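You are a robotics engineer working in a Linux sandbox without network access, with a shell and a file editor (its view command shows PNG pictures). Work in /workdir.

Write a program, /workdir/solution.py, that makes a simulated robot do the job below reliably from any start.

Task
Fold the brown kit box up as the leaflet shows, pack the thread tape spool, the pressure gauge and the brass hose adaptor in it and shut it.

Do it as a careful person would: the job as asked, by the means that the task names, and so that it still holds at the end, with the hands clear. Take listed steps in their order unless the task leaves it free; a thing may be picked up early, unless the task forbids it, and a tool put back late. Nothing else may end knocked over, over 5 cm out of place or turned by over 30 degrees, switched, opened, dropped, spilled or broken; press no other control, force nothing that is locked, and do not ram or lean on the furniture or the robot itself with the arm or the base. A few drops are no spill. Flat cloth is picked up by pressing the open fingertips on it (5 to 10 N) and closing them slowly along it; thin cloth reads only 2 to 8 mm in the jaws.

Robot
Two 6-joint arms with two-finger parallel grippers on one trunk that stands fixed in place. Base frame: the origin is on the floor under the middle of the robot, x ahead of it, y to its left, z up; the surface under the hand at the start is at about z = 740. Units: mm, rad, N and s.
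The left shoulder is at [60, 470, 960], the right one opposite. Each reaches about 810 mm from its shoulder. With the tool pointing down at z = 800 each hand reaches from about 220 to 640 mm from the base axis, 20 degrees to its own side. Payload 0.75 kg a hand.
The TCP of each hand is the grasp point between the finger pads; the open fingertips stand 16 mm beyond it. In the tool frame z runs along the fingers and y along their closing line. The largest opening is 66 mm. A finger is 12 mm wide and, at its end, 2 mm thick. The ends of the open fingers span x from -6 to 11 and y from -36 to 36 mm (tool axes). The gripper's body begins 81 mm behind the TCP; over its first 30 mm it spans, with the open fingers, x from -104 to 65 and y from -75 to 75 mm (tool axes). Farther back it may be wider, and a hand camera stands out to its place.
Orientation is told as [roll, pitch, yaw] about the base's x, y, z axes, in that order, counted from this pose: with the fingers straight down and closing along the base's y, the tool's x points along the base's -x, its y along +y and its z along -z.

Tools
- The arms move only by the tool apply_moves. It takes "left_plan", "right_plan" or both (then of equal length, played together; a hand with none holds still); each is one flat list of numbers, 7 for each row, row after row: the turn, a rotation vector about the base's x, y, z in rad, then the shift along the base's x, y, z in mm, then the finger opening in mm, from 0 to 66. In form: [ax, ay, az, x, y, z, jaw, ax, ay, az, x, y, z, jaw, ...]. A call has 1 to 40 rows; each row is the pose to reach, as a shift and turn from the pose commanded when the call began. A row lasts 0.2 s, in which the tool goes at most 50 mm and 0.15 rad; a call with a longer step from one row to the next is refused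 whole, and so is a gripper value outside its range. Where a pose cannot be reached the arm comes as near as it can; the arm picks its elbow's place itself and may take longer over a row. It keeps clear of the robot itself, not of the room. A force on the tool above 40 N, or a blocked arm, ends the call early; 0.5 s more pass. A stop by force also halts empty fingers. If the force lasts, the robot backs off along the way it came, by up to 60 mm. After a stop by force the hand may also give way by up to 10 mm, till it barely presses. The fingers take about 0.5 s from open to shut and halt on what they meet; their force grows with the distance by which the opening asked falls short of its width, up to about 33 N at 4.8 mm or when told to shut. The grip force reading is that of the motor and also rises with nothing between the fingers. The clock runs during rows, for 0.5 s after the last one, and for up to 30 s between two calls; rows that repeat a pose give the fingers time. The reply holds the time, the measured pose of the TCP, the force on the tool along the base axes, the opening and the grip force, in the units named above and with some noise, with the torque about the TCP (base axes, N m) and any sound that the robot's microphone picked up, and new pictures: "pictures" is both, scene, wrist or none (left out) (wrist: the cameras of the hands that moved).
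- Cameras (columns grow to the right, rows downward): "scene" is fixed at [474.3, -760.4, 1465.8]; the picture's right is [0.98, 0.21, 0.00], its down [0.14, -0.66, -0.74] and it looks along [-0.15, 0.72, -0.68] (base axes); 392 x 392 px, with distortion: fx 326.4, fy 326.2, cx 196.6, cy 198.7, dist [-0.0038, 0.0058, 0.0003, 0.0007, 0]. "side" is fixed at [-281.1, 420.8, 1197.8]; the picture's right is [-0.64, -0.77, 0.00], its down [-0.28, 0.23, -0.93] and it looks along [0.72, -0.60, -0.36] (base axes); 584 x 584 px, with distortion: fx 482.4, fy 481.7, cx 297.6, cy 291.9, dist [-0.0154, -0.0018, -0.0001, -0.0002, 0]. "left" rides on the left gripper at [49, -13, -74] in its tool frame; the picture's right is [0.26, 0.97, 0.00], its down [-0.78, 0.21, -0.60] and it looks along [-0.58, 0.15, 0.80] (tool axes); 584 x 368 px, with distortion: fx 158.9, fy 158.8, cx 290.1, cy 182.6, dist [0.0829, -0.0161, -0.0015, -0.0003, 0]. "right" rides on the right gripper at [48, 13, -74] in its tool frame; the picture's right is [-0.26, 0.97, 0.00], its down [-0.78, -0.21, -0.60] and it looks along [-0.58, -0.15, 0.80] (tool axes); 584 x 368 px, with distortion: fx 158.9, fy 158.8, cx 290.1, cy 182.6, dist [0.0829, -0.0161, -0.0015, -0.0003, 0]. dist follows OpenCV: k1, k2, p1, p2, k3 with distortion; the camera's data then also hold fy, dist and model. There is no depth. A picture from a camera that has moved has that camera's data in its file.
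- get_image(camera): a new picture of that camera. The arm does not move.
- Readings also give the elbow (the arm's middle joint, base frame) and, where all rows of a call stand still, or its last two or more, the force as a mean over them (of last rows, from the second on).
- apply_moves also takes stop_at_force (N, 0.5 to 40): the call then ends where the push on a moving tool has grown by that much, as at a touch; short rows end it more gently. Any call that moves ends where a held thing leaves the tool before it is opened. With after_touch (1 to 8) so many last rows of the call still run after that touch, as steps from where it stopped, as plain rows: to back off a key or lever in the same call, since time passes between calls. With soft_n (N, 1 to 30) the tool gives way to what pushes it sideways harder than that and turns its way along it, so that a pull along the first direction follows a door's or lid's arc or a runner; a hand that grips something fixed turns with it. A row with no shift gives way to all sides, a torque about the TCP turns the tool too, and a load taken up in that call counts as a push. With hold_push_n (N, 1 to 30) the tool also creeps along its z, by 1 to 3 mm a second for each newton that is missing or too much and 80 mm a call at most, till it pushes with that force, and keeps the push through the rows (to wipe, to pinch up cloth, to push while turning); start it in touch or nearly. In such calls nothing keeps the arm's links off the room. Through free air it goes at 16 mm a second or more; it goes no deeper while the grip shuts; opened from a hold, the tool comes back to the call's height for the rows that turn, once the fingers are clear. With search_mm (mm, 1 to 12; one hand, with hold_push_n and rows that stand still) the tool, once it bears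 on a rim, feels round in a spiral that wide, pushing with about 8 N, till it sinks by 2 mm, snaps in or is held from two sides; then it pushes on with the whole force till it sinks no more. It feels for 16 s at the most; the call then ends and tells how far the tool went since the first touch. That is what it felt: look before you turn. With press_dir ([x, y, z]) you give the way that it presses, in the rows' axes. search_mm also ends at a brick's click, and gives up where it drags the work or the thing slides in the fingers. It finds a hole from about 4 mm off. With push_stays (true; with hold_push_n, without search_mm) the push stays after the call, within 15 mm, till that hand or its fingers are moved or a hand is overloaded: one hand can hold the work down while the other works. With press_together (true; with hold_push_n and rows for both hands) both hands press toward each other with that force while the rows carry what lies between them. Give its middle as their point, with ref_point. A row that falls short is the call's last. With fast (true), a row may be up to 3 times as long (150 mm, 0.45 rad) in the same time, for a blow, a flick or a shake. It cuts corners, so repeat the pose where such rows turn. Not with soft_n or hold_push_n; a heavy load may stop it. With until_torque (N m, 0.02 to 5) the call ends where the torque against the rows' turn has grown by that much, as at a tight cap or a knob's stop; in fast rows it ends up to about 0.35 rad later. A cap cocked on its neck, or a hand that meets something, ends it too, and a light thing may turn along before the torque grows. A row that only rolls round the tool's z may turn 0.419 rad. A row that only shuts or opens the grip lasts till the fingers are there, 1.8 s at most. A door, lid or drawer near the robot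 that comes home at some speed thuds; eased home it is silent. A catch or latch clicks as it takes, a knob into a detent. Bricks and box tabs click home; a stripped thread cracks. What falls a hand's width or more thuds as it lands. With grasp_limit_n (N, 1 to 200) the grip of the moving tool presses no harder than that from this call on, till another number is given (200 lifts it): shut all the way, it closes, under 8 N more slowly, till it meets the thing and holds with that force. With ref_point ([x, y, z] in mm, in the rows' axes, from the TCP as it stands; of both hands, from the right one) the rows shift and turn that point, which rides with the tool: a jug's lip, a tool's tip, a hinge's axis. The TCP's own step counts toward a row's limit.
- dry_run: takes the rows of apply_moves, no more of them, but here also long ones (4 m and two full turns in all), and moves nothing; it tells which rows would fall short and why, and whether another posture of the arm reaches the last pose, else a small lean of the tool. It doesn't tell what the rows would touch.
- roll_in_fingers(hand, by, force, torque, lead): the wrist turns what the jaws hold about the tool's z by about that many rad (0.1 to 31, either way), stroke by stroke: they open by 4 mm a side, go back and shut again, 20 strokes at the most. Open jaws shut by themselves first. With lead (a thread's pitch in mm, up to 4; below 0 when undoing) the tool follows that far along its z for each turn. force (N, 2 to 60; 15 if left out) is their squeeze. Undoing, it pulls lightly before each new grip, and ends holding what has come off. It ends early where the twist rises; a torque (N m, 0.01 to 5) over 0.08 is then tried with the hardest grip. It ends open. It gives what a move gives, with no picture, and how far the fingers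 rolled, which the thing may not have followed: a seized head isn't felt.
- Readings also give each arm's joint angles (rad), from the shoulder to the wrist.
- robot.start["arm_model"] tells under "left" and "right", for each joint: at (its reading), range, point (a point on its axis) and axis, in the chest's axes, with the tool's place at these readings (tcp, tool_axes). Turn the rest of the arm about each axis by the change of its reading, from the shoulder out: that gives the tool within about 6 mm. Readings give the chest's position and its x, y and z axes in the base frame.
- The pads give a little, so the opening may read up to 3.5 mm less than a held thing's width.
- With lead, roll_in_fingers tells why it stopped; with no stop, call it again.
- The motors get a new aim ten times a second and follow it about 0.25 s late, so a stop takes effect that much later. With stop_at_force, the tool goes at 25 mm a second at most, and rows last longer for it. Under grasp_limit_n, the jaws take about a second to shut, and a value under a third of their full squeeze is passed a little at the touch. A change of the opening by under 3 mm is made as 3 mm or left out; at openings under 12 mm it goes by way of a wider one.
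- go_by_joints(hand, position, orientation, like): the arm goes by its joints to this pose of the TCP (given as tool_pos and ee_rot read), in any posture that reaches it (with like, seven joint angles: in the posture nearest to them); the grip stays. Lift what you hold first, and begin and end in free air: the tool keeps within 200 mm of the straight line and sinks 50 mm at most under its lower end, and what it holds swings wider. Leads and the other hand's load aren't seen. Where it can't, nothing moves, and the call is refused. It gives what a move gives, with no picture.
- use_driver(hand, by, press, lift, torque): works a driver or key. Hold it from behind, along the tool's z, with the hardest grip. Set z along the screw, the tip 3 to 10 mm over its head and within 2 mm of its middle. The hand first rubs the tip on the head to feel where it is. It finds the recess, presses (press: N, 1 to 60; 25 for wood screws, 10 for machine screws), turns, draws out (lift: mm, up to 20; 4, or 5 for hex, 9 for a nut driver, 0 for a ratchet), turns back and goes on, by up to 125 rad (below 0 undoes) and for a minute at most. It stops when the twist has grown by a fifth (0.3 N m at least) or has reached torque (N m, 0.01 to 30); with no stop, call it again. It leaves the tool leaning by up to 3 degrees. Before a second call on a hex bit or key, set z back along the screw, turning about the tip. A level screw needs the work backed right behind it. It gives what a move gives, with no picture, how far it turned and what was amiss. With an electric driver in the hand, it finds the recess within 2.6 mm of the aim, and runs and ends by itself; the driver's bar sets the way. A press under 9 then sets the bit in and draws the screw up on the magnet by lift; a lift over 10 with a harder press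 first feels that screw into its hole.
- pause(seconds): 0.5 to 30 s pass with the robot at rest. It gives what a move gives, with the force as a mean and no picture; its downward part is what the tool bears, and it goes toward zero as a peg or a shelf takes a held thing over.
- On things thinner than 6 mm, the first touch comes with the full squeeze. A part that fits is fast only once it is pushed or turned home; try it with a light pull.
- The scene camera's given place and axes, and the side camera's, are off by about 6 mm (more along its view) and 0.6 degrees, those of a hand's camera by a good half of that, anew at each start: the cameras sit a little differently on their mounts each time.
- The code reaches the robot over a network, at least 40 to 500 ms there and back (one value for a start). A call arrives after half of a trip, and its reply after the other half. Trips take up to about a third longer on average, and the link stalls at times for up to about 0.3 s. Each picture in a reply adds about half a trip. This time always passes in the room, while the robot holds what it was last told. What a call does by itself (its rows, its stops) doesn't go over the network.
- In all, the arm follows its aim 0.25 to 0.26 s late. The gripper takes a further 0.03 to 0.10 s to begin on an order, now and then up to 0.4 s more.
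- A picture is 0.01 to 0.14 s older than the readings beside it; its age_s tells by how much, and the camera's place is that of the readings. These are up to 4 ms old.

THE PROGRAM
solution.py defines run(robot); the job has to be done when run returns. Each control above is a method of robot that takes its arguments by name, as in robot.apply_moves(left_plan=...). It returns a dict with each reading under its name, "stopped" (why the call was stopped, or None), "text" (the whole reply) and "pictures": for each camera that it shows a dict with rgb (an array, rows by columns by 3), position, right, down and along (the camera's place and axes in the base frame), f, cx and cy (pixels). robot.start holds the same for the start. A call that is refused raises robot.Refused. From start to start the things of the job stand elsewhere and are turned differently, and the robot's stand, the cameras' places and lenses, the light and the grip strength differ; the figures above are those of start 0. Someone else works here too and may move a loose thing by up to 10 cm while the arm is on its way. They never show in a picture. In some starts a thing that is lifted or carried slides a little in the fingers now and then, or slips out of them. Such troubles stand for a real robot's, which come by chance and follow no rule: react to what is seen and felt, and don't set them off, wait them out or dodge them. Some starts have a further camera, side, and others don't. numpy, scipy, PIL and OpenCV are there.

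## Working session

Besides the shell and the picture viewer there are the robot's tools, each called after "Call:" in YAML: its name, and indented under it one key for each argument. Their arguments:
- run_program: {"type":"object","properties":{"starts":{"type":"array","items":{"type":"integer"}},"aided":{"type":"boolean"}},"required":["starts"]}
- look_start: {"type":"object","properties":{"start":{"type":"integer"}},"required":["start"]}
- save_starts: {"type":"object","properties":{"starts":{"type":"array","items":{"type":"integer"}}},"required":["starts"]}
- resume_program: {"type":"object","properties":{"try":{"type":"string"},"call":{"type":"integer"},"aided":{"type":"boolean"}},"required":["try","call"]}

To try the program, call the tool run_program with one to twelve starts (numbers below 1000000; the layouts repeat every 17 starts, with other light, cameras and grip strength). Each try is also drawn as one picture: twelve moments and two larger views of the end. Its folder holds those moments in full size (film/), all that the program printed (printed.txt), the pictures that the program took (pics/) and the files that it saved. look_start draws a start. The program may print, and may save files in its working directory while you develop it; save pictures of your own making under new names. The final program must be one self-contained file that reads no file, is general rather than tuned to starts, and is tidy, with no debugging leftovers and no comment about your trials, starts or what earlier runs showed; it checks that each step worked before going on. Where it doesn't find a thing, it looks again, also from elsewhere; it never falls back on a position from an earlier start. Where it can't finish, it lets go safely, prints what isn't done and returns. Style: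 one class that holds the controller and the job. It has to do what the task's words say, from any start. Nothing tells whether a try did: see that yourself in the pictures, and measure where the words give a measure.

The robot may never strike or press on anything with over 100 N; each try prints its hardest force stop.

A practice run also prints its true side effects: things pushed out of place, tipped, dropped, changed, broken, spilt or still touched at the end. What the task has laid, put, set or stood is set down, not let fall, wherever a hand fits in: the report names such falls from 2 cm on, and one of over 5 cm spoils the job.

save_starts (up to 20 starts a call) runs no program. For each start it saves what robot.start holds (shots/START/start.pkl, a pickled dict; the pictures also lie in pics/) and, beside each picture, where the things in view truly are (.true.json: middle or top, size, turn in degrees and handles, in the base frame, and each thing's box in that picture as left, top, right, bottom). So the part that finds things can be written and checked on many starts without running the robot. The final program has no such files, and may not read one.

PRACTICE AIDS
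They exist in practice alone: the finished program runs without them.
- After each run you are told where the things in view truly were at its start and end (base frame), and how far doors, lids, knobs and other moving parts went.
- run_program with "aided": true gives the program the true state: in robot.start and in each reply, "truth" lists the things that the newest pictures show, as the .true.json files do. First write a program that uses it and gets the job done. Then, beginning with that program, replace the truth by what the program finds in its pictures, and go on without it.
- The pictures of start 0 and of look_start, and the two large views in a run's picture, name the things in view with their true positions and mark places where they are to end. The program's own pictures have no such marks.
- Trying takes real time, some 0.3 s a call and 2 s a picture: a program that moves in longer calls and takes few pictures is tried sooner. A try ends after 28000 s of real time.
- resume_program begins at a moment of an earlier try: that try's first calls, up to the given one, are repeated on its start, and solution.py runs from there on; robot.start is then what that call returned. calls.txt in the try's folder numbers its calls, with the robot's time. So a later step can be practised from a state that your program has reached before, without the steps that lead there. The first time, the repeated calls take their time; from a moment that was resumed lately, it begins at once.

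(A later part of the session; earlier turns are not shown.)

```bash
cd /workdir; sed -n 420,830p part_job.py
```

```text
        angles = np.linspace(first, last, int((last - first) / 11) + 2)
        aside, stops = self.steer(*self.spot(name, edge, {name: 0})[:2]), []
        for angle, (point, out, face) in zip(angles, self.arc(name, edge, angles)):
            under = axes[:, 2] if axes[:, 2] @ face < 0 else -out
            tip = point - face * HALF + under * np.clip((point[2] - TABLE - 4) * .8, 0, 13)
            strut, heel = np.interp(angle, (20, 80), (7, 0)), self.heel(name, angle)
            push = crease * (1 + angle / 300) + np.interp(angle, (last - 14, last + 1), (0, pry))
            stops.append((heel @ axes, tip - heel @ end, None, (aside - out) * strut + face * push))
        return [stops[0][:2]] + stops

    def pushing(self, name):
        """The ways to raise a flat panel and press it over."""
        fold = OVERFOLDS[name]
        start, way, _ = self.spot(name, fold.edge, {name: 0})
        inset = np.array(fold.further) - np.array(PANELS[name][2]) * 13
        tips = [start + way * 10, start + way * 10 + 50 * Z] + [p for p, _, _ in self.arc(name, inset, (20, 90, 120, fold.most))]
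        heels = np.array([self.heel(name, a) for a in (0, 0, 20, 90, 120, fold.most)])
        axes, ends, dislike = self.pad_stances(way, (7, 13))
        return track(heels @ axes[:, None], tips - apply(heels, ends[:, None]), PUSH_JAW, dislike)._replace(push=-LIFT_PUSH * way)

    def overfold(self, name):
        """Raise a flat panel by its edge and press it so far over that it springs back to where it is to stand."""
        fold = OVERFOLDS[name]
        hand, _, axes = self.hold_for(self.pushing(name), fold.spots, 22)
        way = self.spot(name, fold.edge, {name: 0})[1]
        end = self.pad_end(axes, way)
        self.approach(hand, axes, self.spot(name, fold.edge)[0] + way * 12 + 30 * Z - end, PUSH_JAW)
        children = [child for child in HINGES if PANELS[child][0] == name]
        for press in (5, 8, 11):
            if self.folds()[name] > 9:
                break
            held = self.lift(hand, name, fold.edge, end, press, (LIFT_PUSH, LIFT_PUSH, fold.crease), [{name: a} for a in range(0, 46, 5)])
            self.expect(name, 17 * held, 3)
            shots = [self.shot(hand, self.reading)]
            self.fit(shots)
            if not held:
                self.measure(shots, name, np.arange(0, 25, 4.0), children)
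            self.probe(hand, 'rest', False)
        if self.folds()[name] <= 9:
            self.let_go(self.holder)
            return False
        harder = self.pressed[name] = self.pressed.get(name, -1) + 1
        stops = self.push_stops(name, fold.further, axes, end, self.folds()[name], fold.most + 3 * harder, fold.crease, fold.pry + harder)
        self.move(hand, [(None, stops[0][1] + way * 15)], 10)
        self.move(hand, stops, 7, free=False, rest=2)
        self.probe(hand, 'pressed')
        if (self.pose(hand)[1] - stops[-1][1])[2] < -10:
            self.expect(name, 0, 10)
            raise RuntimeError(f'the {name} was not under the finger')
        if fold.dwell:
            self.wait(fold.dwell)
            self.probe(hand, 'dwelt')
        stops, back = [], np.linspace(fold.most - 20, fold.most * .45, 4)
        for angle, (point, _, face) in zip(back, self.arc(name, np.array(fold.further) - np.array(PANELS[name][2]) * 13, back)):
            heel = self.heel(name, angle)
            stops.append((heel @ axes, point - face * 6 - heel @ end, None, np.zeros(3)))
        self.expect(name, fold.rest, 6)
        self.move(hand, stops + [(None, stops[-1][1] + 40 * Z)], 12)
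        for ear in children:
            self.expect(ear, -24, 10)
        angle = self.inspect(name, np.arange(0, 130, 5.0), children)
        for ear in children:
            self.expect(ear, np.interp(angle, (83, 96), (0, -46)), 7)
        return angle > fold.least

    def ear_poses(self, name, angles):
        """How the tool may pinch an ear from above as that turns through some angles: axes, fingertips, dislike."""
        side, sign = PANELS[name][0], int(name[-1] + '1')
        options = [(lean, flip) for lean in (-16, -8, 0, 8, 16) for flip in (1, -1)]
        grasps = np.array([about(2, np.radians(lean)) @ np.c_[Y * flip * -sign, Z * flip, -sign * X] for lean, flip in options])
        folds = [{name: a, side: 88} for a in angles]
        return (np.array([self.frames(f)[name][0] for f in folds]) @ grasps[:, None],
                np.array([self.spot(name, (sign * 118.5, PANELS[name][2][1] * 101.3), f)[0] for f in folds]),
                np.array([(lean / 20) ** 2 for lean, _ in options]))

    def turning(self, name):
        axes, tips, dislike = self.ear_poses(name, np.r_[self.folds()[name], np.linspace(self.folds()[name], 148, 6)])
        return track(axes, tips + np.eye(7)[0, :, None] * Z * 45, 20, dislike)

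    def fold_ear(self, name):
        """Pinch an ear and turn it about its crease, far enough that it stays across the box."""
        hand, index, axes = self.hold_for(self.turning(name), EAR_SPOTS, 12)
        self.approach(hand, axes, self.ear_poses(name, [self.folds()[name]])[1][0] + 45 * Z, 40)
        axes, tips, _ = self.ear_poses(name, np.linspace(self.folds()[name], 148, 15))
        self.move(hand, [(axes[index, 0], tips[0])], 12)
        self.move(hand, [(None, None, 12), (None, None, 0), (), ()] + list(zip(axes[index], tips)), 10, free=False, rest=2)
        self.probe(hand, 'turned')
        self.wait(5)
        axes, tips, _ = self.ear_poses(name, [130, 110, 95, 86])
        self.expect(name, 87, 6)
        self.move(hand, list(zip(axes[index], tips)) + [(None, None, 30), (), (), (None, tips[-1] + 45 * Z)], 12)
        return self.inspect(name, np.arange(-45, 130, 5.0)) > 72

    def fold_front(self):
        """Raise the front wall, roll the inner wall over the ears and press its tabs home."""
        leans = (33, 33, 33, 12, 45, 0)
        tilts = np.array([turn(self.box()[0][:, 0] * np.radians(lean - 33)) for lean in leans])
        axes, ends, dislike = self.pad_stances(-self.box()[0][:, 1], (33,))
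        tips = np.array([self.at(*p) for p in ((0, -182, 0), (0, -182, 50), (0, -66, 88), (0, -36, 30), (0, -95, 22), (0, -80, 20))])
        hand, _, axes = self.hold_for(track(tilts @ axes[:, None], tips - apply(tilts, ends[:, None]), PUSH_JAW, dislike), FRONT_SPOTS, 18)
        end = self.pad_end(axes, -self.box()[0][:, 1])
        if self.folds()['front'] < 35:
            self.approach(hand, axes, self.at(0, -182, 55) - end, PUSH_JAW)
            if not any(self.folds()['front'] > 7 or self.lift_front(hand, end, press) for press in (5, 8, 11)):
                self.let_go(self.holder)
                return False
            self.bend_front(hand, axes, end)
        else:
            self.approach(hand, axes, self.at(0, -135, 85) - end, PUSH_JAW)
        clicked = self.roll_front(hand, axes)
        for name, angle in (('front', 89), ('top', 80), ('inner', 99)) if clicked else (('front', 52), ('top', 55), ('inner', 30)):
            self.expect(name, angle, 3 if clicked else 8)
        return self.inspect('front', np.arange(0, 110, 5.0), ('top',)) > 80 and clicked

    def lift_front(self, hand, end, press):
        """Raise the front wall, with the inner wall on it, until it stays clear of the table."""
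        held = self.lift(hand, 'inner', (0, -171.9), end, press, (10, 6, 2), [{'front': a, 'top': 0, 'inner': 0} for a in range(0, 41, 4)])
        self.expect('front', 13 if held else 5, 5)
        shots = [self.shot(hand, self.reading)]
        self.fit(shots)
        self.measure(shots, 'front', np.arange(0, 31, 3.0), ('top', 'inner'))
        self.probe(hand, 'rest', False)
        return self.folds()['front'] > 7

    def bend_front(self, hand, axes, end):
        """Swing the front wall up against the ears and bend the inner wall over them."""
        def chain(front, rest):
            return {'front': front, 'top': rest * .6, 'inner': rest * .4}

        stops = []
        for angle in np.linspace(self.folds()['front'], 90, 10):
            point, out, face = self.spot('inner', (0, -171.9), chain(angle, 14 * bool(stops)))
            under = axes[:, 2] if axes[:, 2] @ face < 0 else -out
            tip = point - face * HALF + under * np.clip(point[2] - TABLE - 5, 0, 17)
            stops.append((None, tip - end, None, (face * 2.6 - out * np.interp(angle, (30, 70), (2, 0))) * bool(stops)))
        self.move(hand, [(None, self.at(0, -186, 10) - end)], 10)
        self.move(hand, stops, 7, free=False)
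        self.probe(hand, 'front up')
        stops = []
        for total in range(20, 141, 15):
            point, out, face = self.spot('inner', (0, -155), chain(91, total))
            tilt = turn(self.box()[0][:, 0] * np.radians(np.interp(total, (65, 140), (0, -21))))
            stops.append((tilt @ axes, point - face * HALF - tilt @ end, None, face * 6.5 + out * np.interp(total, (80, 140), (0, 3))))
        self.move(hand, stops, 5, free=False, rest=2)
        self.probe(hand, '140')
        stops = []
        for front, total in ((90, 115), (88, 90), (75, 70), (55, 60), (35, 55)):
            point, out, face = self.spot('inner', (0, -155), chain(front, total))
            stops.append((axes, point - face * 6 - end, None, np.zeros(3)))
        for name, angle in (('front', 51), ('top', 52), ('inner', 22)):
            self.expect(name, angle, 6)
        self.move(hand, stops, 10, pictures='wrist')
        self.loosen(3, .02)
        self.fit([self.shot(hand, self.reading)])
        self.probe(hand, 'bent', False)

    def roll_front(self, hand, axes):
        """Press the front wall up with one finger, roll the inner wall in with the other and pinch it; gives whether it clicked."""
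        along, way = self.box()[0][:, 0], -self.box()[0][:, 1]
        axes = turn(along * np.radians(45 - 33)) @ axes
        end = self.pad_end(axes, way, 66)
        stops = [(axes, self.at(0, -135, 50) - end, 66)]
        for angle in np.linspace(43, 91, 7):
            point, _, face = self.spot('front', (0, -104.6), {'front': angle})
            stops.append((axes, point - face * HALF - end, None, face * np.interp(angle, (40, 90), (0, 6))))
        self.move(hand, stops, 7, free=False)
        self.probe(hand, 'front up')
        stops = []
        for angle, height in ((65, 36), (90, 34), (105, 32), (120, 30), (135, 27), (150, 24)):
            point, _, face = self.spot('inner', (0, -156), {'front': 90, 'top': angle / 2, 'inner': angle / 2})
            inner, outer = point - face * HALF, self.at(0, -68, height)
            lean = np.arctan2((inner - outer)[2], (outer - inner) @ way)
            stops.append((turn(along * (lean - np.radians(45))) @ axes, (inner + outer) / 2,
                          np.linalg.norm(inner - outer), -5 * way - Z * np.interp(angle, (65, 120, 180), (0, 5, 2))))
        self.move(hand, stops, 4, free=False)
        self.probe(hand, 'rolled')
        upright = turn(along * np.radians(-43)) @ axes
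        for _ in range(2):
            self.move(hand, [(upright, self.at(0, -49, 20), 42, np.zeros(3))], 5, free=False, rest=2)
            self.probe(hand, 'low')
            self.heard = ''
            self.move(hand, [(None, self.at(0, y, z), jaw, -5 * Z) for y, z, jaw in ((-52, 14, 30), (-58, 10, 18), (-63, 9, 0))], 2, free=False)
            self.wait(3)
            self.probe(hand, 'pinched')
            for limit in (16, 11, 7):
                if 'click' not in self.heard:
                    self.move(hand, [(None, self.pose(hand)[1] - 3 * Z, None, -20 * Z)], free=False, rest=5, grasp_limit_n=limit)
            self.probe(hand, 'pushed')
            self.move(hand, [(None, self.pose(hand)[1], 34, np.zeros(3)), (), ()],
                      free=False, grasp_limit_n=200)
            if 'click' in self.heard:
                break
        self.move(hand, [(None, self.at(0, -64, 25), 44), (None, self.at(0, -68, 100))], 12)
        return 'click' in self.heard

    # ---- the lid --------------------------------------------------------------------------

    def cradle(self, axes, back, lid, jaw):
        """Where the fingertips go to have one on the lid and the other behind the back wall."""
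        point, out, face = self.spot('lid', (0, 162.7), {'back': back, 'lid': lid})
        return point - face * (HALF + .5) - axes[:, 1] * np.sign(axes[:, 1] @ out) * (jaw / 2 + 1)

    def shut_lid(self):
        """Swing the back wall and the lid up, tuck the flap in behind the inner wall and press the lid home."""
        options = [(aside, roll) for aside in range(-24, 25, 8) for roll in (0, 180)]
        dislike = np.array([(aside / 18) ** 2 for aside, _ in options])
        tracks = [track(self.box()[0] @ np.array([leaning(toward, lean, roll) @ about(1, np.radians(aside)) for aside, roll in options]),
                        [self.at(0, y, z) for y, z in tips], jaw, dislike)
                  for toward, lean, jaw, tips in ((-90, 42, 30, ((280, 5), (90, 150), (48, 55), (46, 32))),
                                                  (90, 50, 8, ((-66, 53), (-108, 125), (-27, 59))))]
        hand, rear, fore, index, other = self.team_up(*tracks)
        front, axes = OTHER[hand], rear.axes[index, 0]
        if self.folds()['back'] < 40:
            self.approach(front, fore.axes[other, 0], self.at(0, -80, 90), 8)
            self.move(front, [(None, self.at(0, -68, 62))])
            self.holder = front
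            self.move(front, [(None, self.at(0, -65.5, 51)), (None, None, None, -14 * Z)], 4, free=False)
            self.raise_lid(hand, axes)
            self.holder = None
            self.move(front, [(None, self.at(0, -68, 55), None, np.zeros(3)), (None, self.at(0, -105, 65), 0)], 12, rest=0)
        else:
            self.approach(hand, axes, self.at(0, 135, 130), 0)
            self.bring_lid(hand, axes, self.folds()['back'] + self.folds()['lid'] - 15)
            self.approach(front, fore.axes[other, 0], self.at(0, -115, 125), 0)
        self.tuck_flap(hand, front, axes)
        for name, angle in (('back', 88), ('lid', 92), ('flap', 86)):
            self.expect(name, angle, 3)
        if self.inspect('lid', np.arange(20, 105, 5.0), sight=unit(self.box()[0] @ [-.7, .3, -1])) > 84:
            return True
        self.expect('flap', 58, 6)
        return False

    @staticmethod
    def lid_chain(total):
        """How the creases of back wall and lid share a turn."""
        lid = max(total - 90, min(total * .28, 12))
        return {'back': total - lid, 'lid': lid}

    def raise_lid(self, hand, axes):
        """Lift the lid from under its flap until it stays clear of the table, get under it and swing it up."""
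        self.approach(hand, axes, self.at(0, 290, 45), 0)
        for _ in range(3):
            if self.folds()['back'] > 7:
                break
            self.move(hand, [(None, self.at(0, 285, 20)), (None, self.at(0, 275, 4))])
            stops = []
            for total in (0, 0, 2, 5, *range(10, 61, 5)):
                point, out, face = self.spot('lid', (0, 246), self.lid_chain(total))
                stops.append((None, point + face * 2.5, None, (face * 1.6 * min(1, total / 5) - 4 * out) * bool(stops)))
            self.move(hand, stops, 9, free=False)
            self.probe(hand, 'lifted')
            self.move(hand, [(None, self.spot('lid', (0, 250), self.lid_chain(40))[0], None, np.zeros(3)),
                             (None, self.spot('lid', (0, 275), self.lid_chain(20))[0]), (None, self.at(0, 300, 80))], 16, pictures='wrist')
            self.loosen(3, .02)
            self.expect('back', 16, 6)
            self.expect('lid', 1, 2)
            shots = [self.shot(hand, self.reading)]
            self.measure(shots, 'back', np.arange(0, 31, 3.0), ('lid', 'flap', 'wing+', 'wing-'))
            self.probe(hand, 'rest', False)
        if self.folds()['back'] <= 7:
            raise RuntimeError('the lid did not come up')
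        self.move(hand, [(None, self.at(0, 295, 30)), (None, self.at(0, 262, 10))], 16)
        self.bring_lid(hand, axes, 10)

    def bring_lid(self, hand, axes, first):
        """Push the lid from behind, from a total turn on, until the open fingers cradle it half shut."""
        stops = []
        for total in range(int(min(first, 100)), 111, 10):
            face = self.spot('lid', (0, 228), self.lid_chain(total))[2]
            y = np.interp(total, (10, 40, 80, 110), (234, 224, 215, 175))
            stops.append((axes, self.behind('lid', (0, y), self.lid_chain(total), self.finger_skin(axes)), None,
                          face * 280 / (y - 117.7 + 51 * (total < 95))))
        self.move(hand, stops, 12, free=False)
        self.probe(hand, 'up')
        self.move(hand, [(axes, self.cradle(axes, 90, lid, jaw), jaw, self.spot('lid', (0, 0), {'back': 90, 'lid': lid})[2] * force)
                         for lid, jaw, force in ((28, 20, 5), (38, 45, 6), (48, 57, 6), (58, 57, 6))]
                  + [(None, None, None, -6 * Z)], 10, free=False)
        for name, angle in (('back', 90), ('lid', 59), ('flap', 57)):
            self.expect(name, angle, 3)
        self.probe(hand, 'cradle')

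    def tuck_flap(self, hand, front, axes):
        """With one hand on the lid, bend the flap in with the other and lower both until it is behind the inner wall."""
        def on_flap(back, lid, flap, off):
            point, _, face = self.spot('flap', (0, 267.6), {'back': back, 'lid': lid, 'flap': flap})
            return point - face * (HALF + 1 + off), face

        self.move(front, [(None, self.at(0, -110, 125))], 12, pictures='wrist')
        self.loosen(2, .01)
        self.fit([self.shot(front, self.reading)])
        self.probe(front, 'over flap', False)
        way, tool = self.box()[0][:, 1], self.pose(front, self.aim[front])[0]
        start = [self.folds()[name] for name in ('back', 'lid', 'flap')]
        self.move(front, [(None, on_flap(*start, 14)[0])], 12)
        rows = {hand: [], front: []}
        course = np.array([(*start, 0, 5), (88, 61, 80, 4, 5), (88, 65, 108, 9, 5), (88, 78, 104, 9, 8)])
        for back, lid, flap, push, press in np.concatenate([np.linspace(a, b, 7)[1:] for a, b in zip(course, course[1:])]):
            tip, face = on_flap(back, lid, flap, 0)
            rows[front].append((self.joints_for(front, tool, tip), 0, face * push))
            rows[hand].append((self.joints_for(hand, axes, self.cradle(axes, back, lid, 57)), 57, -press * Z - .6 * push * (face @ way) * way))
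        self.play(rows, free=False, rest=2)
        self.probe(front, 'in')
        tip = self.pose(front)[1]
        self.play({front: self.rows_along(front, [(None, tip - way * 5, None, np.zeros(3)), (None, tip - way * 50 + Z * 12)], 5),
                   hand: [(self.aim[hand], 57, -8 * Z)]}, free=False)
        self.probe(front, 'out')
        self.move(hand, [(axes, self.cradle(axes, 89, 84, 57), 57, -11 * Z)], 4, free=False, pictures='wrist')
        self.probe(hand, '84')
        self.move(front, [(None, self.at(0, -80, 90)), (None, self.at(0, -45, 85))], 12)
        self.move(front, [(None, self.at(0, -42, 66), None, -2 * Z), (None, self.at(0, -42, 53), None, -4 * Z)], 3, free=False, rest=2)
        self.probe(front, 'home')
        self.move(hand, [(None, None, None, np.zeros(3)), (None, self.at(0, 75, 110))], 10, free=False)
        self.move(front, [(None, None, None, np.zeros(3)), (None, self.at(0, -60, 115))], 10)
        self.loosen(6, .04)

    # ---- the job --------------------------------------------------------------------------

    def survey(self):
        """Find the leaflet, the blank, the table's edges and the parts, and calibrate the arms on the blank."""
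        self.calibrate_mounts()
        shots = [self.shot(camera, self.robot.start) for camera in self.fixed]
        self.find_leaflet(shots)
        for hand in HANDS:
            self.park(hand)
        shots += [self.shot(camera) for camera in self.fixed]
        place, agreement = self.find_box(shots, [420, 100, 0], (180, 340, np.pi), (20, 20, np.pi / 24))
        for spot in ((400, 150), (400, -150)):
            if agreement < .4:
                shots.append(self.look_at(placed(ring(150, 0), (*spot, 0)), [], (380, 450)))
                place, agreement = self.find_box(shots, [420, 100, 0], (180, 340, np.pi), (20, 20, np.pi / 24))
        if agreement < .4:
            raise RuntimeError('the blank is not to be seen')
        self.believe(place)
        self.fit(shots[-len(self.fixed):])
        self.find_leaflet(shots)
        known = []
        for hand in HANDS:
            for _ in range(3):
                shots.append(self.look_at(self.footprint(self.place()), known, (230, 330, 450), hands=[hand]))
                self.fit(shots[-1:], (30, 18, 10, 5, 2.5, 2))
                self.note('tour', hand, self.evidence(shots[-1:]), self.place())
            self.park(hand)
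        self.find_table(shots)
        for name in PARTS:
            self.seek_part(name)

    def recover(self):
        """Back both hands off, leaving what they hold, and find the box and the parts again."""
        self.holder = None
        self.play({hand: self.rows_along(hand, [(*self.pose(hand), None, np.zeros(3))], 10) for hand in HANDS}, free=False)
        for hand in HANDS:
            axes, tip = self.pose(hand)
            if tip[2] < TABLE + 120:
                jaw = min(66, max(self.jaw[hand], self.reading[hand + '_opening'] + 12))
                back = tip - axes[:, 2] * 30
                self.move(hand, [(axes, tip, jaw), (), (), (None, back),
                                 (None, back + 55 * Z + 20 * unit(tip - self.pose(OTHER[hand])[1]))], 10, grasp_limit_n=200)
        for hand in HANDS:
            self.park(hand)
        shots = [self.shot(camera) for camera in self.fixed]
        place, agreement = self.find_box(shots, self.place(), (130, 130, .65), (14, 14, .08))
        if agreement > .3:
            self.believe(place)
            self.fit(shots)
        self.watch_box([self.look_at(self.footprint(self.place()), [], (290, 380))])
        for name in PARTS:
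            if name not in self.packed:
                self.seek_part(name)

    def repeat(self, what, step, *details):
        """Do a step until it has worked, setting things straight after any trouble."""
        if what in self.done: return  # dev
        trouble = False
        for _ in range(6):
            try:
                if trouble:
                    self.recover()
                trouble = False
                if step(*details):
                    self.done.append(what)
                    self.note('DONE', what)
                    self.keep(what)
                    return
                self.note('AGAIN', what)
            except (RuntimeError, self.robot.Refused) as error:
                print(f'While trying to {what}: {error}.')
                trouble = True
        raise RuntimeError(f'could not {what}')

    def in_turn(self, names, ways, spots, step):
        """Fold some panels, each time the one that is easiest to get at."""
        names = list(names)
        names = [name for name in names if f'fold the {name}' not in self.done]  # dev
        while names:
            name = min(names, key=lambda n: self.plan_team(ways(n), self.holding(spots(n), ways(n).push))[0])
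            self.repeat(f'fold the {name}', step, name)
            names.remove(name)

    def work(self):
        self.repeat('find the things', lambda: self.survey() or True)
        self.in_turn(('side-', 'side+'), self.pushing, lambda name: OVERFOLDS[name].spots, self.overfold)
        self.in_turn([name for name in HINGES if 'ear' in name], self.turning, lambda name: EAR_SPOTS, self.fold_ear)
        self.repeat('lock the front wall', self.fold_front)
        self.in_turn(('wing-', 'wing+'), self.pushing, lambda name: OVERFOLDS[name].spots, self.overfold)
        self.repeat('fold the flap', self.overfold, 'flap')
        for name in PARTS:
            self.repeat(f'pack the {name}', self.pack, name)
        self.repeat('shut the lid', self.shut_lid)
        for hand in HANDS:
            self.park(hand)
```

```bash
cd /workdir; cat lg.sh ed.py; ls runs | tail -12; grep -n "left the tool" runs/054_start*/out.txt | head -5; grep -n "pressed\|dwelt\|inspected side" runs/054_start*/out.txt | cut -c1-260 | head -30; cat mock.py
```

```text
# lg.sh RUN from to [width]
awk -v a=$2 -v b=$3 '{ if (match($0,/^ *\[[0-9]+\]/)) {s=substr($0,RSTART,RLENGTH); gsub(/[^0-9]/,"",s); n=s+0} if (n>=a && n<=b) print }' /workdir/runs/$1/out.txt | grep -v -E "${5:-\] (watch|tour|DONE)}" | sed -E 's/ box \([^)]*\)//; s/\.0\b//g' | cut -c1-${4:-210}
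def sub(f,*pairs):
    p=f'/workdir/part_{f}.py'; s=open(p).read()
    for a,b in zip(pairs[::2],pairs[1::2]):
        assert s.count(a)==1,(s.count(a),a)
        s=s.replace(a,b)
    open(p,'w').write(s)
def between(f,a,b,new):
    p=f'/workdir/part_{f}.py'; s=open(p).read(); assert s.count(a)==1,(s.count(a),a); i=s.index(a); j=s.index(b,i) if b else len(s)
    open(p,'w').write(s[:i]+new+s[j:])
050_start2
051_start0
051_start2
051_start3
051_start9
052_start9
053_start9
054_start0
054_start2
054_start3
054_start9
055_start3
runs/054_start0/out.txt:131:   [185] stopped stopped in row 24 (left hand): the held thing left the tool; the commanded pose is now the measured one
runs/054_start0/out.txt:132:While trying to lock the front wall: a move ended early (stopped in row 24 (left hand): the held thing left the tool; the commanded pose is now the measured one).
runs/054_start0/out.txt:142:   [203] stopped stopped in row 24 (left hand): the held thing left the tool; the commanded pose is now the measured one
runs/054_start0/out.txt:143:While trying to lock the front wall: a move ended early (stopped in row 24 (left hand): the held thing left the tool; the commanded pose is now the measured one).
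runs/054_start0/out.txt:153:   [221] stopped stopped in row 24 (left hand): the held thing left the tool; the commanded pose is now the measured one
runs/054_start0/out.txt:18:[30] pressed l tip (36.6 -26.2 27.6) miss (0.4 -1.2 -0.5) F (5.6 1.8 17.0) jaw 29.6 box (434.0 69.4 158.8) (-5.0 -0.6 -0.2) {side+:[149.1 15.1] front ear+:[-35.2 0.0] back ear+:[-35.1 0.0]}
runs/054_start0/out.txt:19:[32] dwelt l tip (35.5 -26.4 24.7) miss (-0.7 -1.3 -3.5) F (0.2 3.0 10.7) jaw 29.2 box (434.0 69.4 158.8) (-5.0 -0.6 -0.2) {side+:[153.4 15.1] front ear+:[-54.2 0.0] back ear+:[-54.1 0.0]}
runs/054_start0/out.txt:22:[36] inspected side+ l tip (34.8 -24.4 203.0) miss (-1.6 -0.3 -2.6) F (-1.2 0.1 -3.8) jaw 0.0 box (430.3 70.1 159.5) (-7.7 -0.9 0.5) {side+:[91.0 94.1] front ear+:[-28.9 -23.5] back ear+:[-28.9 -27.4]}
runs/054_start0/out.txt:36:[55] pressed l tip (-37.4 -12.6 29.3) miss (-0.5 3.0 -0.2) F (-4.0 -1.0 15.4) jaw 29.6 box (396.7 121.7 189.6) (-6.3 -0.3 0.6) {side-:[148.0 18.2] front ear-:[-30.3 0.0] back ear-:[-30.3 -0.0]}
runs/054_start0/out.txt:37:[57] dwelt l tip (-32.6 -13.3 22.2) miss (4.2 2.2 -7.3) F (-6.5 1.6 9.6) jaw 30.1 box (396.7 121.7 189.6) (-6.3 -1.3 0.6) {side-:[159.2 18.2] front ear-:[-72.9 0.0] back ear-:[-72.8 -0.0]}
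runs/054_start0/out.txt:41:[64] inspected side- l tip (-20.8 10.4 206.0) miss (0.8 -0.8 0.9) F (-1.7 1.7 -2.6) jaw 0.0 box (398.5 122.5 189.4) (-5.5 -0.5 0.4) {side-:[94.4 93.3] front ear-:[-40.6 -40.6] back ear-:[-40.5 -40.0]}
runs/054_start2/out.txt:18:[30] pressed l tip (33.9 -28.4 29.4) miss (-2.6 -3.5 0.6) F (1.9 5.3 15.9) jaw 29.2 box (427.7 63.3 22.6) (2.7 1.3 0.6) {side+:[147.9 16.8] front ear+:[-29.8 0.0] back ear+:[-29.8 0.0]}
runs/054_start2/out.txt:19:[32] dwelt l tip (29.1 -28.2 22.3) miss (-7.4 -3.3 -6.5) F (5.4 -0.3 11.3) jaw 30.2 box (427.7 63.3 22.6) (2.7 1.3 0.6) {side+:[159.5 16.8] front ear+:[-74.0 0.0] back ear+:[-73.9 0.0]}
runs/054_start2/out.txt:22:[37] inspected side+ l tip (17.6 50.2 201.6) miss (-1.2 0.1 -1.2) F (3.9 -9.6 -0.1) jaw 0.0 box (427.3 61.1 22.8) (2.3 1.1 0.8) {side+:[94.5 93.7] front ear+:[-41.2 -34.9] back ear+:[-41.2 -36.6]}
runs/054_start2/out.txt:35:[56] pressed r tip (-38.2 -18.1 29.8) miss (-1.8 -2.8 0.9) F (-4.9 0.2 12.1) jaw 30.6 box (425.2 64.0 23.0) (0.2 5.0 0.0) {side-:[146.5 21.4] front ear-:[-27.0 0.0] back ear-:[-27.0 0.0]}
runs/054_start2/out.txt:36:[58] dwelt r tip (-37.5 -18.4 28.6) miss (-1.1 -3.1 -0.2) F (-3.1 1.3 10.3) jaw 30.2 box (425.2 64.0 23.0) (0.2 5.0 0.0) {side-:[148.6 21.4] front ear-:[-35.7 0.0] back ear-:[-35.7 0.0]}
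runs/054_start2/out.txt:39:[63] inspected side- l tip (-2.1 9.5 204.5) miss (-0.3 1.4 -0.3) F (-2.8 8.7 -2.6) jaw 0.0 box (426.3 62.1 23.2) (2.3 3.1 0.2) {side-:[88.0 86.8] front ear-:[-17.4 -19.3] back ear-:[-17.3 -23.0]}
runs/054_start3/out.txt:67:[111] pressed r tip (-36.5 -14.5 31.1) miss (-0.4 0.7 2.9) F (0.3 0.2 9.1) jaw 30.0 box (446.6 65.9 55.8) (1.6 0.9 0.8) {side-:[144.9 17.9] front ear-:[-23.1 0.0] back ear-:[-23.0 0.0]}
runs/054_start3/out.txt:68:[113] dwelt r tip (-36.5 -14.5 30.3) miss (-0.4 0.6 2.2) F (-0.7 1.0 8.6) jaw 29.6 box (446.6 65.9 55.8) (1.6 0.9 0.8) {front ear-:[-26.8 0.0] back ear-:[-26.8 0.0]}
runs/054_start3/out.txt:72:[120] inspected side- l tip (-6.1 8.4 213.6) miss (-0.8 -0.1 2.0) F (-0.7 1.9 -4.0) jaw 0.0 box (448.2 67.1 55.8) (3.2 2.1 0.8) {side-:[86.5 83.8] front ear-:[-12.5 -12.9] back ear-:[-12.5 -8.1]}
runs/054_start3/out.txt:78:[129] pressed r tip (-37.4 -14.1 28.8) miss (-1.7 1.1 1.4) F (0.8 -0.6 10.4) jaw 29.8 box (447.4 66.5 55.7) (2.4 1.5 0.7) {side-:[146.9 84.1] front ear-:[-28.0 -11.3] back ear-:[-28.0 -10.0]}
runs/054_start3/out.txt:79:[131] dwelt r tip (-37.5 -14.3 28.6) miss (-1.9 0.9 1.2) F (-1.2 1.0 9.7) jaw 29.4 box (447.4 66.5 55.7) (2.4 2.5 0.7) {}
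runs/054_start3/out.txt:83:[138] inspected side- l tip (-5.0 8.7 212.0) miss (-1.7 0.2 0.1) F (0.5 0.7 -4.4) jaw 0.0 box (446.6 66.6 55.9) (2.6 1.6 -0.1) {side-:[87.8 85.8] front ear-:[-14.6 -16.3] back ear-:[-14.5 -13.5]}
runs/054_start3/out.txt:96:[158] pressed l tip (32.9 -22.5 29.6) miss (-3.6 2.4 0.7) F (7.8 6.3 17.6) jaw 29.3 box (444.5 58.8 55.3) (-0.5 0.8 2.3) {side+:[151.3 22.9] front ear+:[-42.0 0.0] back ear+:[-41.9 0.0]}
runs/054_start3/out.txt:97:[160] dwelt l tip (29.1 -22.2 23.3) miss (-7.4 2.7 -5.6) F (5.8 0.1 12.6) jaw 29.8 box (444.5 58.8 55.3) (-0.5 1.8 2.3) {side+:[160.1 22.9] front ear+:[-76.0 0.0] back ear+:[-76.0 0.0]}
runs/054_start3/out.txt:100:[165] inspected side+ l tip (46.0 25.2 211.8) miss (0.0 0.6 -2.2) F (-1.3 -11.5 0.2) jaw 0.0 box (447.6 58.5 53.1) (3.6 2.5 0.1) {side+:[95.0 94.0] front ear+:[-42.7 -42.7] back ear+:[-42.7 -25.3]}
from core import *
import tools,time,sys,traceback
np.set_printoptions(precision=1,suppress=True,linewidth=200)
N={'spool':'thread tape spool','gauge':'pressure gauge','adaptor':'brass hose adaptor'}
class R:
    Refused=KeyError
    def __init__(s,st): s.start=st
class Mock(KitBoxJob):
    verbose=False; rows=0; held=None
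    def note(s,*a):
        a=[round(float(x),2) if isinstance(x,float) else x for x in a]
        if a[0]=='shift': s.log+=f' >{a[1][0]}({a[3][0]:.0f},{a[3][1]:.0f},{np.degrees(a[3][2]):.0f})'
        if a[0]=='team': s.last=a[1]
        if a[0]=='DONE' and a[1][:4]!='find': s.log+=f' {a[1].split("the ")[1].replace("front ear","fe").replace("back ear","be")}:{s.last:.1f}'
        if a[0]=='aside': s.log+=f' [{a[1][:2]} {a[2][0]} {a[5][0]:.0f},{a[5][1]:.0f}]'
        if a[0]=='AGAIN': s.log+=' again'
        if s.verbose: print(*a)
    def probe(s,*a): pass
    def keep(s,*a): pass
    def joints(s,h): return s.aim[h] if hasattr(s,'aim') else super().joints(h)
    def play(s,rows,rest=1,**k):
        s.rows+=max(map(len,rows.values()))+rest+2.5
        for h,own in rows.items():
            for q,j,f in own:
                if (q<Q_LOW).any() or (q>Q_HIGH).any(): traceback.print_stack(limit=4); raise RuntimeError(f'cannot reach {q}')
            s.aim[h],s.jaw[h],s.load[h]=own[-1]; s.reading[h+'_opening']=s.jaw[h]
        s.heard+='click'
    def lift(s,h,*a): KitBoxJob.lift(s,h,*a); return True
    def wait(s,t): s.rows+=5*t
    def shot(s,c,r=None): return {'camera':c}
    def fit(s,*a): return 99
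    def watch_box(s,*a): pass
    def measure(s,*a): return True
    def grips(s,*a): return True
    def find_box(s,shots,m,*a): return m,1
    def spot_part(s,n,shots,m,span): s.parts[n]=np.r_[m[:2],s.parts[n][2]]; return True
    def put(s,n,h,axes,tip):
        a0=s.pose(h)[0]; super().put(n,h,axes,tip); s.parts[n][2]+=turn_of(axes@a0.T)[2]
    def recover(s): raise KeyboardInterrupt
    def survey(s): pass
def make(k,dy=0):
    st=tools.load(k); T=tools.truth(k); d=Mock(R(st)); d.log=''
    shots=[KitBoxJob.shot(d,c,st) for c in d.fixed]
    b=T['brown kit box']; d.state[SLOT['box']]=*b['centre'][:2],np.radians(b['yaw'])
    for h in HANDS: d.mount[h]=(np.eye(3),np.array([45,-13 if h=='left' else 13,-90.]))
    d.find_leaflet(shots); d.find_table(shots)
    G=grid(np.arange(100,850,10),np.arange(-650,750,10)); G=G[d.inside_table(G)>0]
    d.edges=ConvexHull(np.r_[G,[[800,0],[650,-300],[800,500],[400,650]]+([[330,-500],[700,-500]] if k not in(3,4,6,10,11,13) else [])]).equations
    for n,m in N.items():
        c=T.get(m,{'centre':[480,-330],'yaw':0}); d.parts[n]=np.array([*c['centre'][:2],np.radians(c['yaw']-90)*(n=='gauge')])
    for h in HANDS: d.park(h)
    return d
if __name__=='__main__':
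  for k in eval(sys.argv[1]):
    t=time.time(); d=make(k); d.verbose=len(sys.argv)>2
    try: d.work()
    except (KeyboardInterrupt,RuntimeError) as e: d.log+=f' FAILED {e}'
    print(k,f'{time.time()-t:.0f}s sim {d.rows/5:.0f}s',d.log,flush=True)
```

```bash
cd /workdir; sh lg.sh 054_start0 128 225 230 | head -48; echo; grep -n "bent\|rolled\|pinched\|pushed\|140\| low" runs/054_start[23]/out.txt | sed -E 's/ box \([^)]*\)//; s/\.0\b//g' | cut -c1-250 | head -24
```

```text
[128] measure back ear- 85 12.6 10.7 87.1
[128] inspected back ear- l tip (-2.3 57 118.4) miss (2.4 1 2.4) F (-5.7 4.3 -3.3) jaw 0 (-2 -4.1 -0.2) {back:[-0.6 -0] lid:[0.4 -0] back ear-:[87.1 86.6]}
== state 128 fold the back ear- t 400.4 cpu 24
[128] team inf None [None None]
[128] place (423 239.9 2.8) [10.9 (423 122 3.6)] 919 60
[128] shift left (423 239.9 2.8) (423 122 3.6)
[132] team 8.7 left [16 1657]
[132] place (422 120.7 3.6) [7.2 (392 91 3.3)] 693 51
[132] shift left (422 120.7 3.6) (392 91 3.3)
[136] team 5.9 left [10 2181]
[136] place (391.7 92.3 3.3) [5.6 None] 630 138
[144] at edge l tip (4.3 -158.5 6) miss (-0.8 1.1 -1.1) F (5.1 -14 9.4) jaw 30.4 (-4.5 -0.7 0.3) {side+:[90.4 90.8]}
[146] lifted l tip (7.9 -128.8 76.6) miss (2.8 7 1.5) F (0.2 -1.1 -3.9) jaw 29.8 (-4.5 -0.7 0.3) {}
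[147] measure front 0 3.4 3.4 0.7
[147] rest l tip (7.9 -172 51) miss (1.5 0.5 -1) F (-1.1 0.7 3) jaw 29.8 (-3.7 -0.4 0.1) {}
[150] at edge l tip (6.2 -158.3 6) miss (1.2 1.3 -1.1) F (6.6 -13.6 7.1) jaw 30.8 (-3.7 -0.4 0.1) {}
[152] lifted l tip (7.4 -129 78.2) miss (2.3 6.8 3.1) F (1.5 -0.4 -5.1) jaw 29.8 (-3.7 -0.4 0.1) {}
[153] measure front 0 22.4 22.4 1
[153] rest l tip (6.1 -168.8 52.2) miss (0.9 1.5 0.2) F (-1.2 0.3 2.6) jaw 29.8 (-3.8 2 0.2) {}
   [155] stopped stopped in row 11 (left hand): the force on the tool passed its limit at 40 N (the readings are from after the stop); the commanded pose is now the measured one
While trying to lock the front wall: a move ended early (stopped in row 11 (left hand): the force on the tool passed its limit at 40 N (the readings are from after the stop); the commanded pose is now the measured one).
[164] part adaptor (308.7 -282.9 0) 1 (312 -283 1)
[165] part spool (396.7 -332.9 0) 0.9 (402 -331 -4.5)
[166] part gauge (630 -257.3 -2.2) 0.9 (629 -266 -2.2)
[166] team 6.2 left [12 2181]
[166] place (391.8 94.4 3.3) [5.9 None] 644 154
[173] at edge l tip (6.2 -158.8 6.5) miss (1.4 1.2 -1.2) F (4.5 -10.1 3.8) jaw 30.9 (-4.5 -0.3 0.5) {side-:[91.9 91.7] back ear-:[84 86.9]}
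[175] lifted l tip (7.4 -132.2 74.8) miss (2.6 4 -0.9) F (0.2 -1.3 -5.9) jaw 30.3 (-4.5 -1.3 -0.5) {front:[35 -0.4] top:[7.8 -0] inner:[6.8 -0]}
[176] measure front 9 34 34 11.3
[176] rest l tip (4.3 -170 52.2) miss (0 0.8 0) F (0.1 0.8 2.6) jaw 29.9 (-4.6 0.8 -0.2) {front:[11.3 8.6] top:[-0.1 -0] inner:[0.2 0]}
[179] front up l tip (5.8 -48.1 96.7) miss (0.8 -0.4 -0.1) F (4.4 -6.1 2.3) jaw 30.1 (-4.6 0.8 -0.2) {front:[88.4 8.6] top:[6.8 -0] inner:[5.8 0] front ear-:[89.6 87.8]}
[181] 140 l tip (7.1 -25.5 31.6) miss (2.1 -1.4 -1.2) F (4.5 -0.5 7.3) jaw 29.1 (-4.6 0.8 -0.2) {top:[88.6 -0] inner:[56.4 0]}
[182] bent l tip (2.9 -108.3 77.7) miss (-0.3 -1 2.3) F (-5.3 4.7 -3) jaw 29.9 (-5.4 -1.6 -0) {front:[48.6 47.3] top:[47.8 58.8] inner:[27.9 24.6]}
[184] front up l tip (2.9 -44.1 62.4) miss (-2.3 0.8 0.2) F (5.7 -11.1 7) jaw 66 (-5.4 -1.6 -0) {front:[90.5 47.3] front ear+:[90.1 93.3]}
   [185] stopped stopped in row 24 (left hand): the held thing left the tool; the commanded pose is now the measured one
While trying to lock the front wall: a move ended early (stopped in row 24 (left hand): the held thing left the tool; the commanded pose is now the measured one).
[194] part adaptor (308.9 -282.9 0) 1 (312 -283 1)
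[195] part spool (396.9 -332.4 0) 0.9 (402 -331 -4.5)
[196] part gauge (628.9 -258 -2.2) 0.9 (629 -266 -2.2)
[196] team 6 left [10 2181]
[196] place (407.2 86.8 3.3) [5.7 None] 891 201
[202] front up l tip (4.5 -43.7 62.5) miss (-0.6 0.6 0.9) F (4.5 -10.1 4.5) jaw 66 (-6.8 -1.4 0.2) {top:[52.7 59]}
   [203] stopped stopped in row 24 (left hand): the held thing left the tool; the commanded pose is now the measured one
While trying to lock the front wall: a move ended early (stopped in row 24 (left hand): the held thing left the tool; the commanded pose is now the measured one).
[212] part adaptor (308.9 -282.9 0) 1 (312 -283 1)
[213] part spool (396.4 -331.8 0) 0.9 (402 -331 -4.5)
[214] part gauge (626.4 -258 -2.1) 0.9 (629 -266 -2.2)
[214] team 6 left [10 2181]

runs/054_start2/out.txt:152:[216] 140 r tip (-5.3 -23.5 37.6) miss (-0.8 0.7 4.1) F (-4.8 -0 10.5) jaw 29 (0.2 4.7 0.3) {front:[88.1 11.1] top:[40 -0] inner:[93.7 -0]}
runs/054_start2/out.txt:153:[217] bent r tip (-6.5 -106.3 76.2) miss (-1.4 -0.3 0.2) F (1.4 1.2 1.8) jaw 30 (0.3 5.2 0.4) {front:[49 47.2] top:[27.6 57.3] inner:[47.9 22.2] front ear+:[86.2 84.8] front ear-:[87.2 88.9]}
runs/054_start2/out.txt:155:[221] rolled r tip (1.6 -53.5 32.4) miss (1.6 2 7.4) F (-4.9 -8.2 12.8) jaw 26.2 (0.3 4.2 0.4) {top:[41.4 57.3] inner:[97.2 22.2] front ear+:[94.2 84.8]}
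runs/054_start2/out.txt:156:[223] low r tip (-0.1 -47.4 21.3) miss (-0.1 1.6 1.3) F (-8.1 -4.4 3) jaw 41.6 (0.3 4.2 0.4) {front:[87.8 47.2] inner:[92 22.2] front ear+:[89.4 84.8] front ear-:[89.3 88.9]}
runs/054_start2/out.txt:157:[226] pinched r tip (0.8 -62.5 10.3) miss (0.8 0.5 1.3) F (6.3 4.1 0.6) jaw 8.4 (0.3 4.2 -0.6) {front:[90.5 47.2] top:[59.1 57.3] inner:[120.3 22.2] side-:[87.6 85]}
runs/054_start2/out.txt:158:[230] pushed r tip (-0.5 -62.4 0.3) miss (0 -0.1 2.9) F (6.2 2.4 25.4) jaw 9 (0.3 4.2 -0.6) {}
runs/054_start2/out.txt:159:[233] low r tip (0.3 -48.4 19.1) miss (0.3 0.6 -0.9) F (1.6 0.5 -5.9) jaw 42.8 (0.3 4.2 -0.6) {front:[84.5 47.2] top:[32.5 57.3] inner:[99.3 22.2]}
runs/054_start2/out.txt:160:[236] pinched r tip (-0.5 -62.3 6.4) miss (-0.5 0.7 -2.6) F (7.7 5.8 -4.9) jaw 8.4 (0.3 4.2 -0.6) {front:[90.5 47.2] top:[59.3 57.3] inner:[120.2 22.2]}
runs/054_start2/out.txt:161:[240] pushed r tip (-2.1 -62.7 0.2) miss (-0 -0.1 2.9) F (6.2 2.4 24.1) jaw 8.8 (0.3 4.2 -0.6) {}
runs/054_start3/out.txt:87:[140] watch 32.2 4.2 (-0.2 -0.2 0)
runs/054_start3/out.txt:215:[334] 140 l tip (-1.5 -23.9 30) miss (3.4 -0.1 -2.1) F (11.5 -2.3 5.6) jaw 29.1 (-1 2.7 -0.2) {top:[97.6 -0] inner:[49 0] side-:[90.1 86.2]}
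runs/054_start3/out.txt:216:[335] bent l tip (-7.3 -104.7 73.7) miss (-1.2 0.1 -0.9) F (-10.2 4 -2.7) jaw 30 (-2.1 2.6 -0.2) {front:[49.1 50.6] top:[52.4 55.2] inner:[23 21] front ear-:[87.4 89.2] back ear-:[78.2 87.5]}
```

```bash
cd /workdir; sh lg.sh 054_start9 19 60 260 | head -24; cat dry.py | head -40; cat show.py | head -30
```

```text
[19] part gauge (481.3 -242.4 2.4) 0.6 (481 -247 -3.9)
== state 19 find the things t 47.5 cpu 6
[19] team 1.5 right [6 3432]
[26] at edge r tip (-116 28.6 -0.5) miss (2.1 -1.1 -2.1) F (-17.9 -12.4 6.5) jaw 32.6 (-2.8 2.2 -0.5) {}
   [27] ! right hand out of reach, approached as far as the arm can: row 1 (row 1: the arm would meet the other arm; short by 9 mm and 0.017 rad)
While trying to fold the side-: a move ended early (out of reach).
[36] part adaptor (337.1 -374.2 0) 0.8 (342 -387 -4.6)
[37] part spool (450.4 -369.3 0) 0.8 (454 -380 1.2)
[38] part gauge (483.1 -248.7 2.4) 1 (481 -247 -3.9)
[38] team 1.1 right [6 3427]
[45] at edge r tip (-116 27 -0.5) miss (2.2 -2.8 -2.1) F (-18.2 -15.1 8.2) jaw 32.6 (-2.6 2.5 -0.4) {}
   [46] ! right hand out of reach, approached as far as the arm can: row 3 (row 3: the arm would meet the other arm; short by 3 mm and 0 rad)
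While trying to fold the side-: a move ended early (out of reach).
[55] part adaptor (336.7 -373.8 0) 0.9 (342 -387 -4.6)
[56] part spool (447.1 -372.2 0) 0.8 (454 -380 1.2)
[57] part gauge (481.3 -248 2.3) 1 (481 -247 -3.9)
[57] team 0.9 right [6 3427]
import sys,re
from devc import *
out,plate,sh=pickle.load(open(sys.argv[1],'rb'))
d=KitBoxJob.__new__(KitBoxJob); d.shoulder=sh; d.state=np.zeros(len(SPREAD))
def B(h,p,j): c,r,_=d.balls(h,p[0],p[1]+p[0]@TIP,j); return c,r
S=[]
for P,jaw,L,lj,Lc,rj,t in out:
    m=re.search(r'row (\d+): the arm would meet the other arm; short by ([\d.]+)',t)
    if not m or int(m[1])<3: continue
    i=int(m[1])-1; p=(P[i][0],P[i][1]+unit(P[0][1]-P[1][1])*float(m[2]))
    S.append((p,jaw,L,lj,Lc,rj))
if __name__=='__main__':
  print(len(out),len(S))
  for tag in('read','cmd','nowjaw'):
    g=[];pairs=[]
    for p,jaw,L,lj,Lc,rj in S:
        c,r=B('right',p,rj if tag=='nowjaw' else jaw); c2,r2=B('left',Lc if tag=='cmd' else L,lj)
        D=np.linalg.norm(c[:,None]-c2,axis=2)-r[:,None]-r2; g.append(D.min()); pairs.append(np.unravel_index(D.argmin(),D.shape))
    g=np.array(g); print(tag,np.percentile(g,[0,5,25,50,75,95,100]))
    if tag=='read':
        pairs=np.array(pairs)
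        for b in range(24):
            s=(pairs==b).any(1)
            if s.any(): print(b,s.sum(),np.percentile(g[s],[0,50,100]),end=' | ')
        print()
  g=[]
  for P,t in plate:
    m=re.search(r"row (\d+): the arm would meet the robot's body; short by ([\d.]+)",t)
    if not m or int(m[1])<3: continue
    i=int(m[1])-1; c,r=B('right',(P[i][0],P[i][1]+X*float(m[2])),66)
    D=np.hypot(np.maximum(c[:,0]-PLATE[0],0),np.maximum(c[:,2]-PLATE[1],0))-r; g.append((D.min(),D.argmin(),*c[D.argmin()]))
  g=np.array(g); print('plate',len(g),np.percentile(g[:,0],[0,5,25,50,75,95,100])); print(g[g[:,0].argsort()][::4])
import sys,pickle
from devc import *
import tools
def blank(run):
    import glob
    f=sorted(glob.glob(f'runs/{run}/state*.pkl'))
    d=KitBoxJob.__new__(KitBoxJob)
    if f: d.__dict__.update(pickle.load(open(f[0],'rb')))
    else: d.__dict__.update(pickle.load(open(sorted(glob.glob('runs/*_start'+run.split('start')[1]+'/state*.pkl'))[-1],'rb')))
    d.note=lambda *a: print(*map(brief,a)); d.true_part=lambda n:None
    return d
def load(d,r,after=False):
    d.state=r.get('after',r['state']).copy() if after else r['state'].copy(); d.doubt=r['doubt'].copy(); d.mount=r['mount']; d.looked_from=dict(r['looked']); d.true_folds=lambda: r['folds']
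    return [dict(s,image=(s['rgb']*r['balance'].get(s['camera'],1)).astype(np.float32)) for s in r['shots']]
def draw(d,s,scale=1.5,folds=None,text=''):
    v=d.view(s); im=cv2.resize(np.clip(s['image'],0,255).astype(np.uint8),None,fx=scale,fy=scale,interpolation=cv2.INTER_CUBIC)
    _,_,px,_,_,free=d.outline(v,d.frames(folds),6)
    for p,f in zip(px,free): cv2.circle(im,tuple(int(x) for x in (p+.5)*scale),1,(0,255,255) if f else (255,0,255),-1)
    cv2.putText(im,text,(5,18),0,.6,(255,255,0),2)
    return im
if __name__=='__main__':
    run=sys.argv[1]; recs=pickle.load(open(f'runs/{run}/fits.pkl','rb')); d=blank(run); ims=[]
    for n in eval(sys.argv[2]):
        rs=[r for r in recs if r['n']==n]
        if not rs: print('none',n); continue
        r=rs[-1]; sh=load(d,r,True)
        ims.append(draw(d,sh[0],float(sys.argv[4]) if len(sys.argv)>4 else 1.3,text=f"{n} {r['kind']} {r.get('tag','')}"))
    tools.sheet(ims,int(sys.argv[3]) if len(sys.argv)>3 else 2)
```

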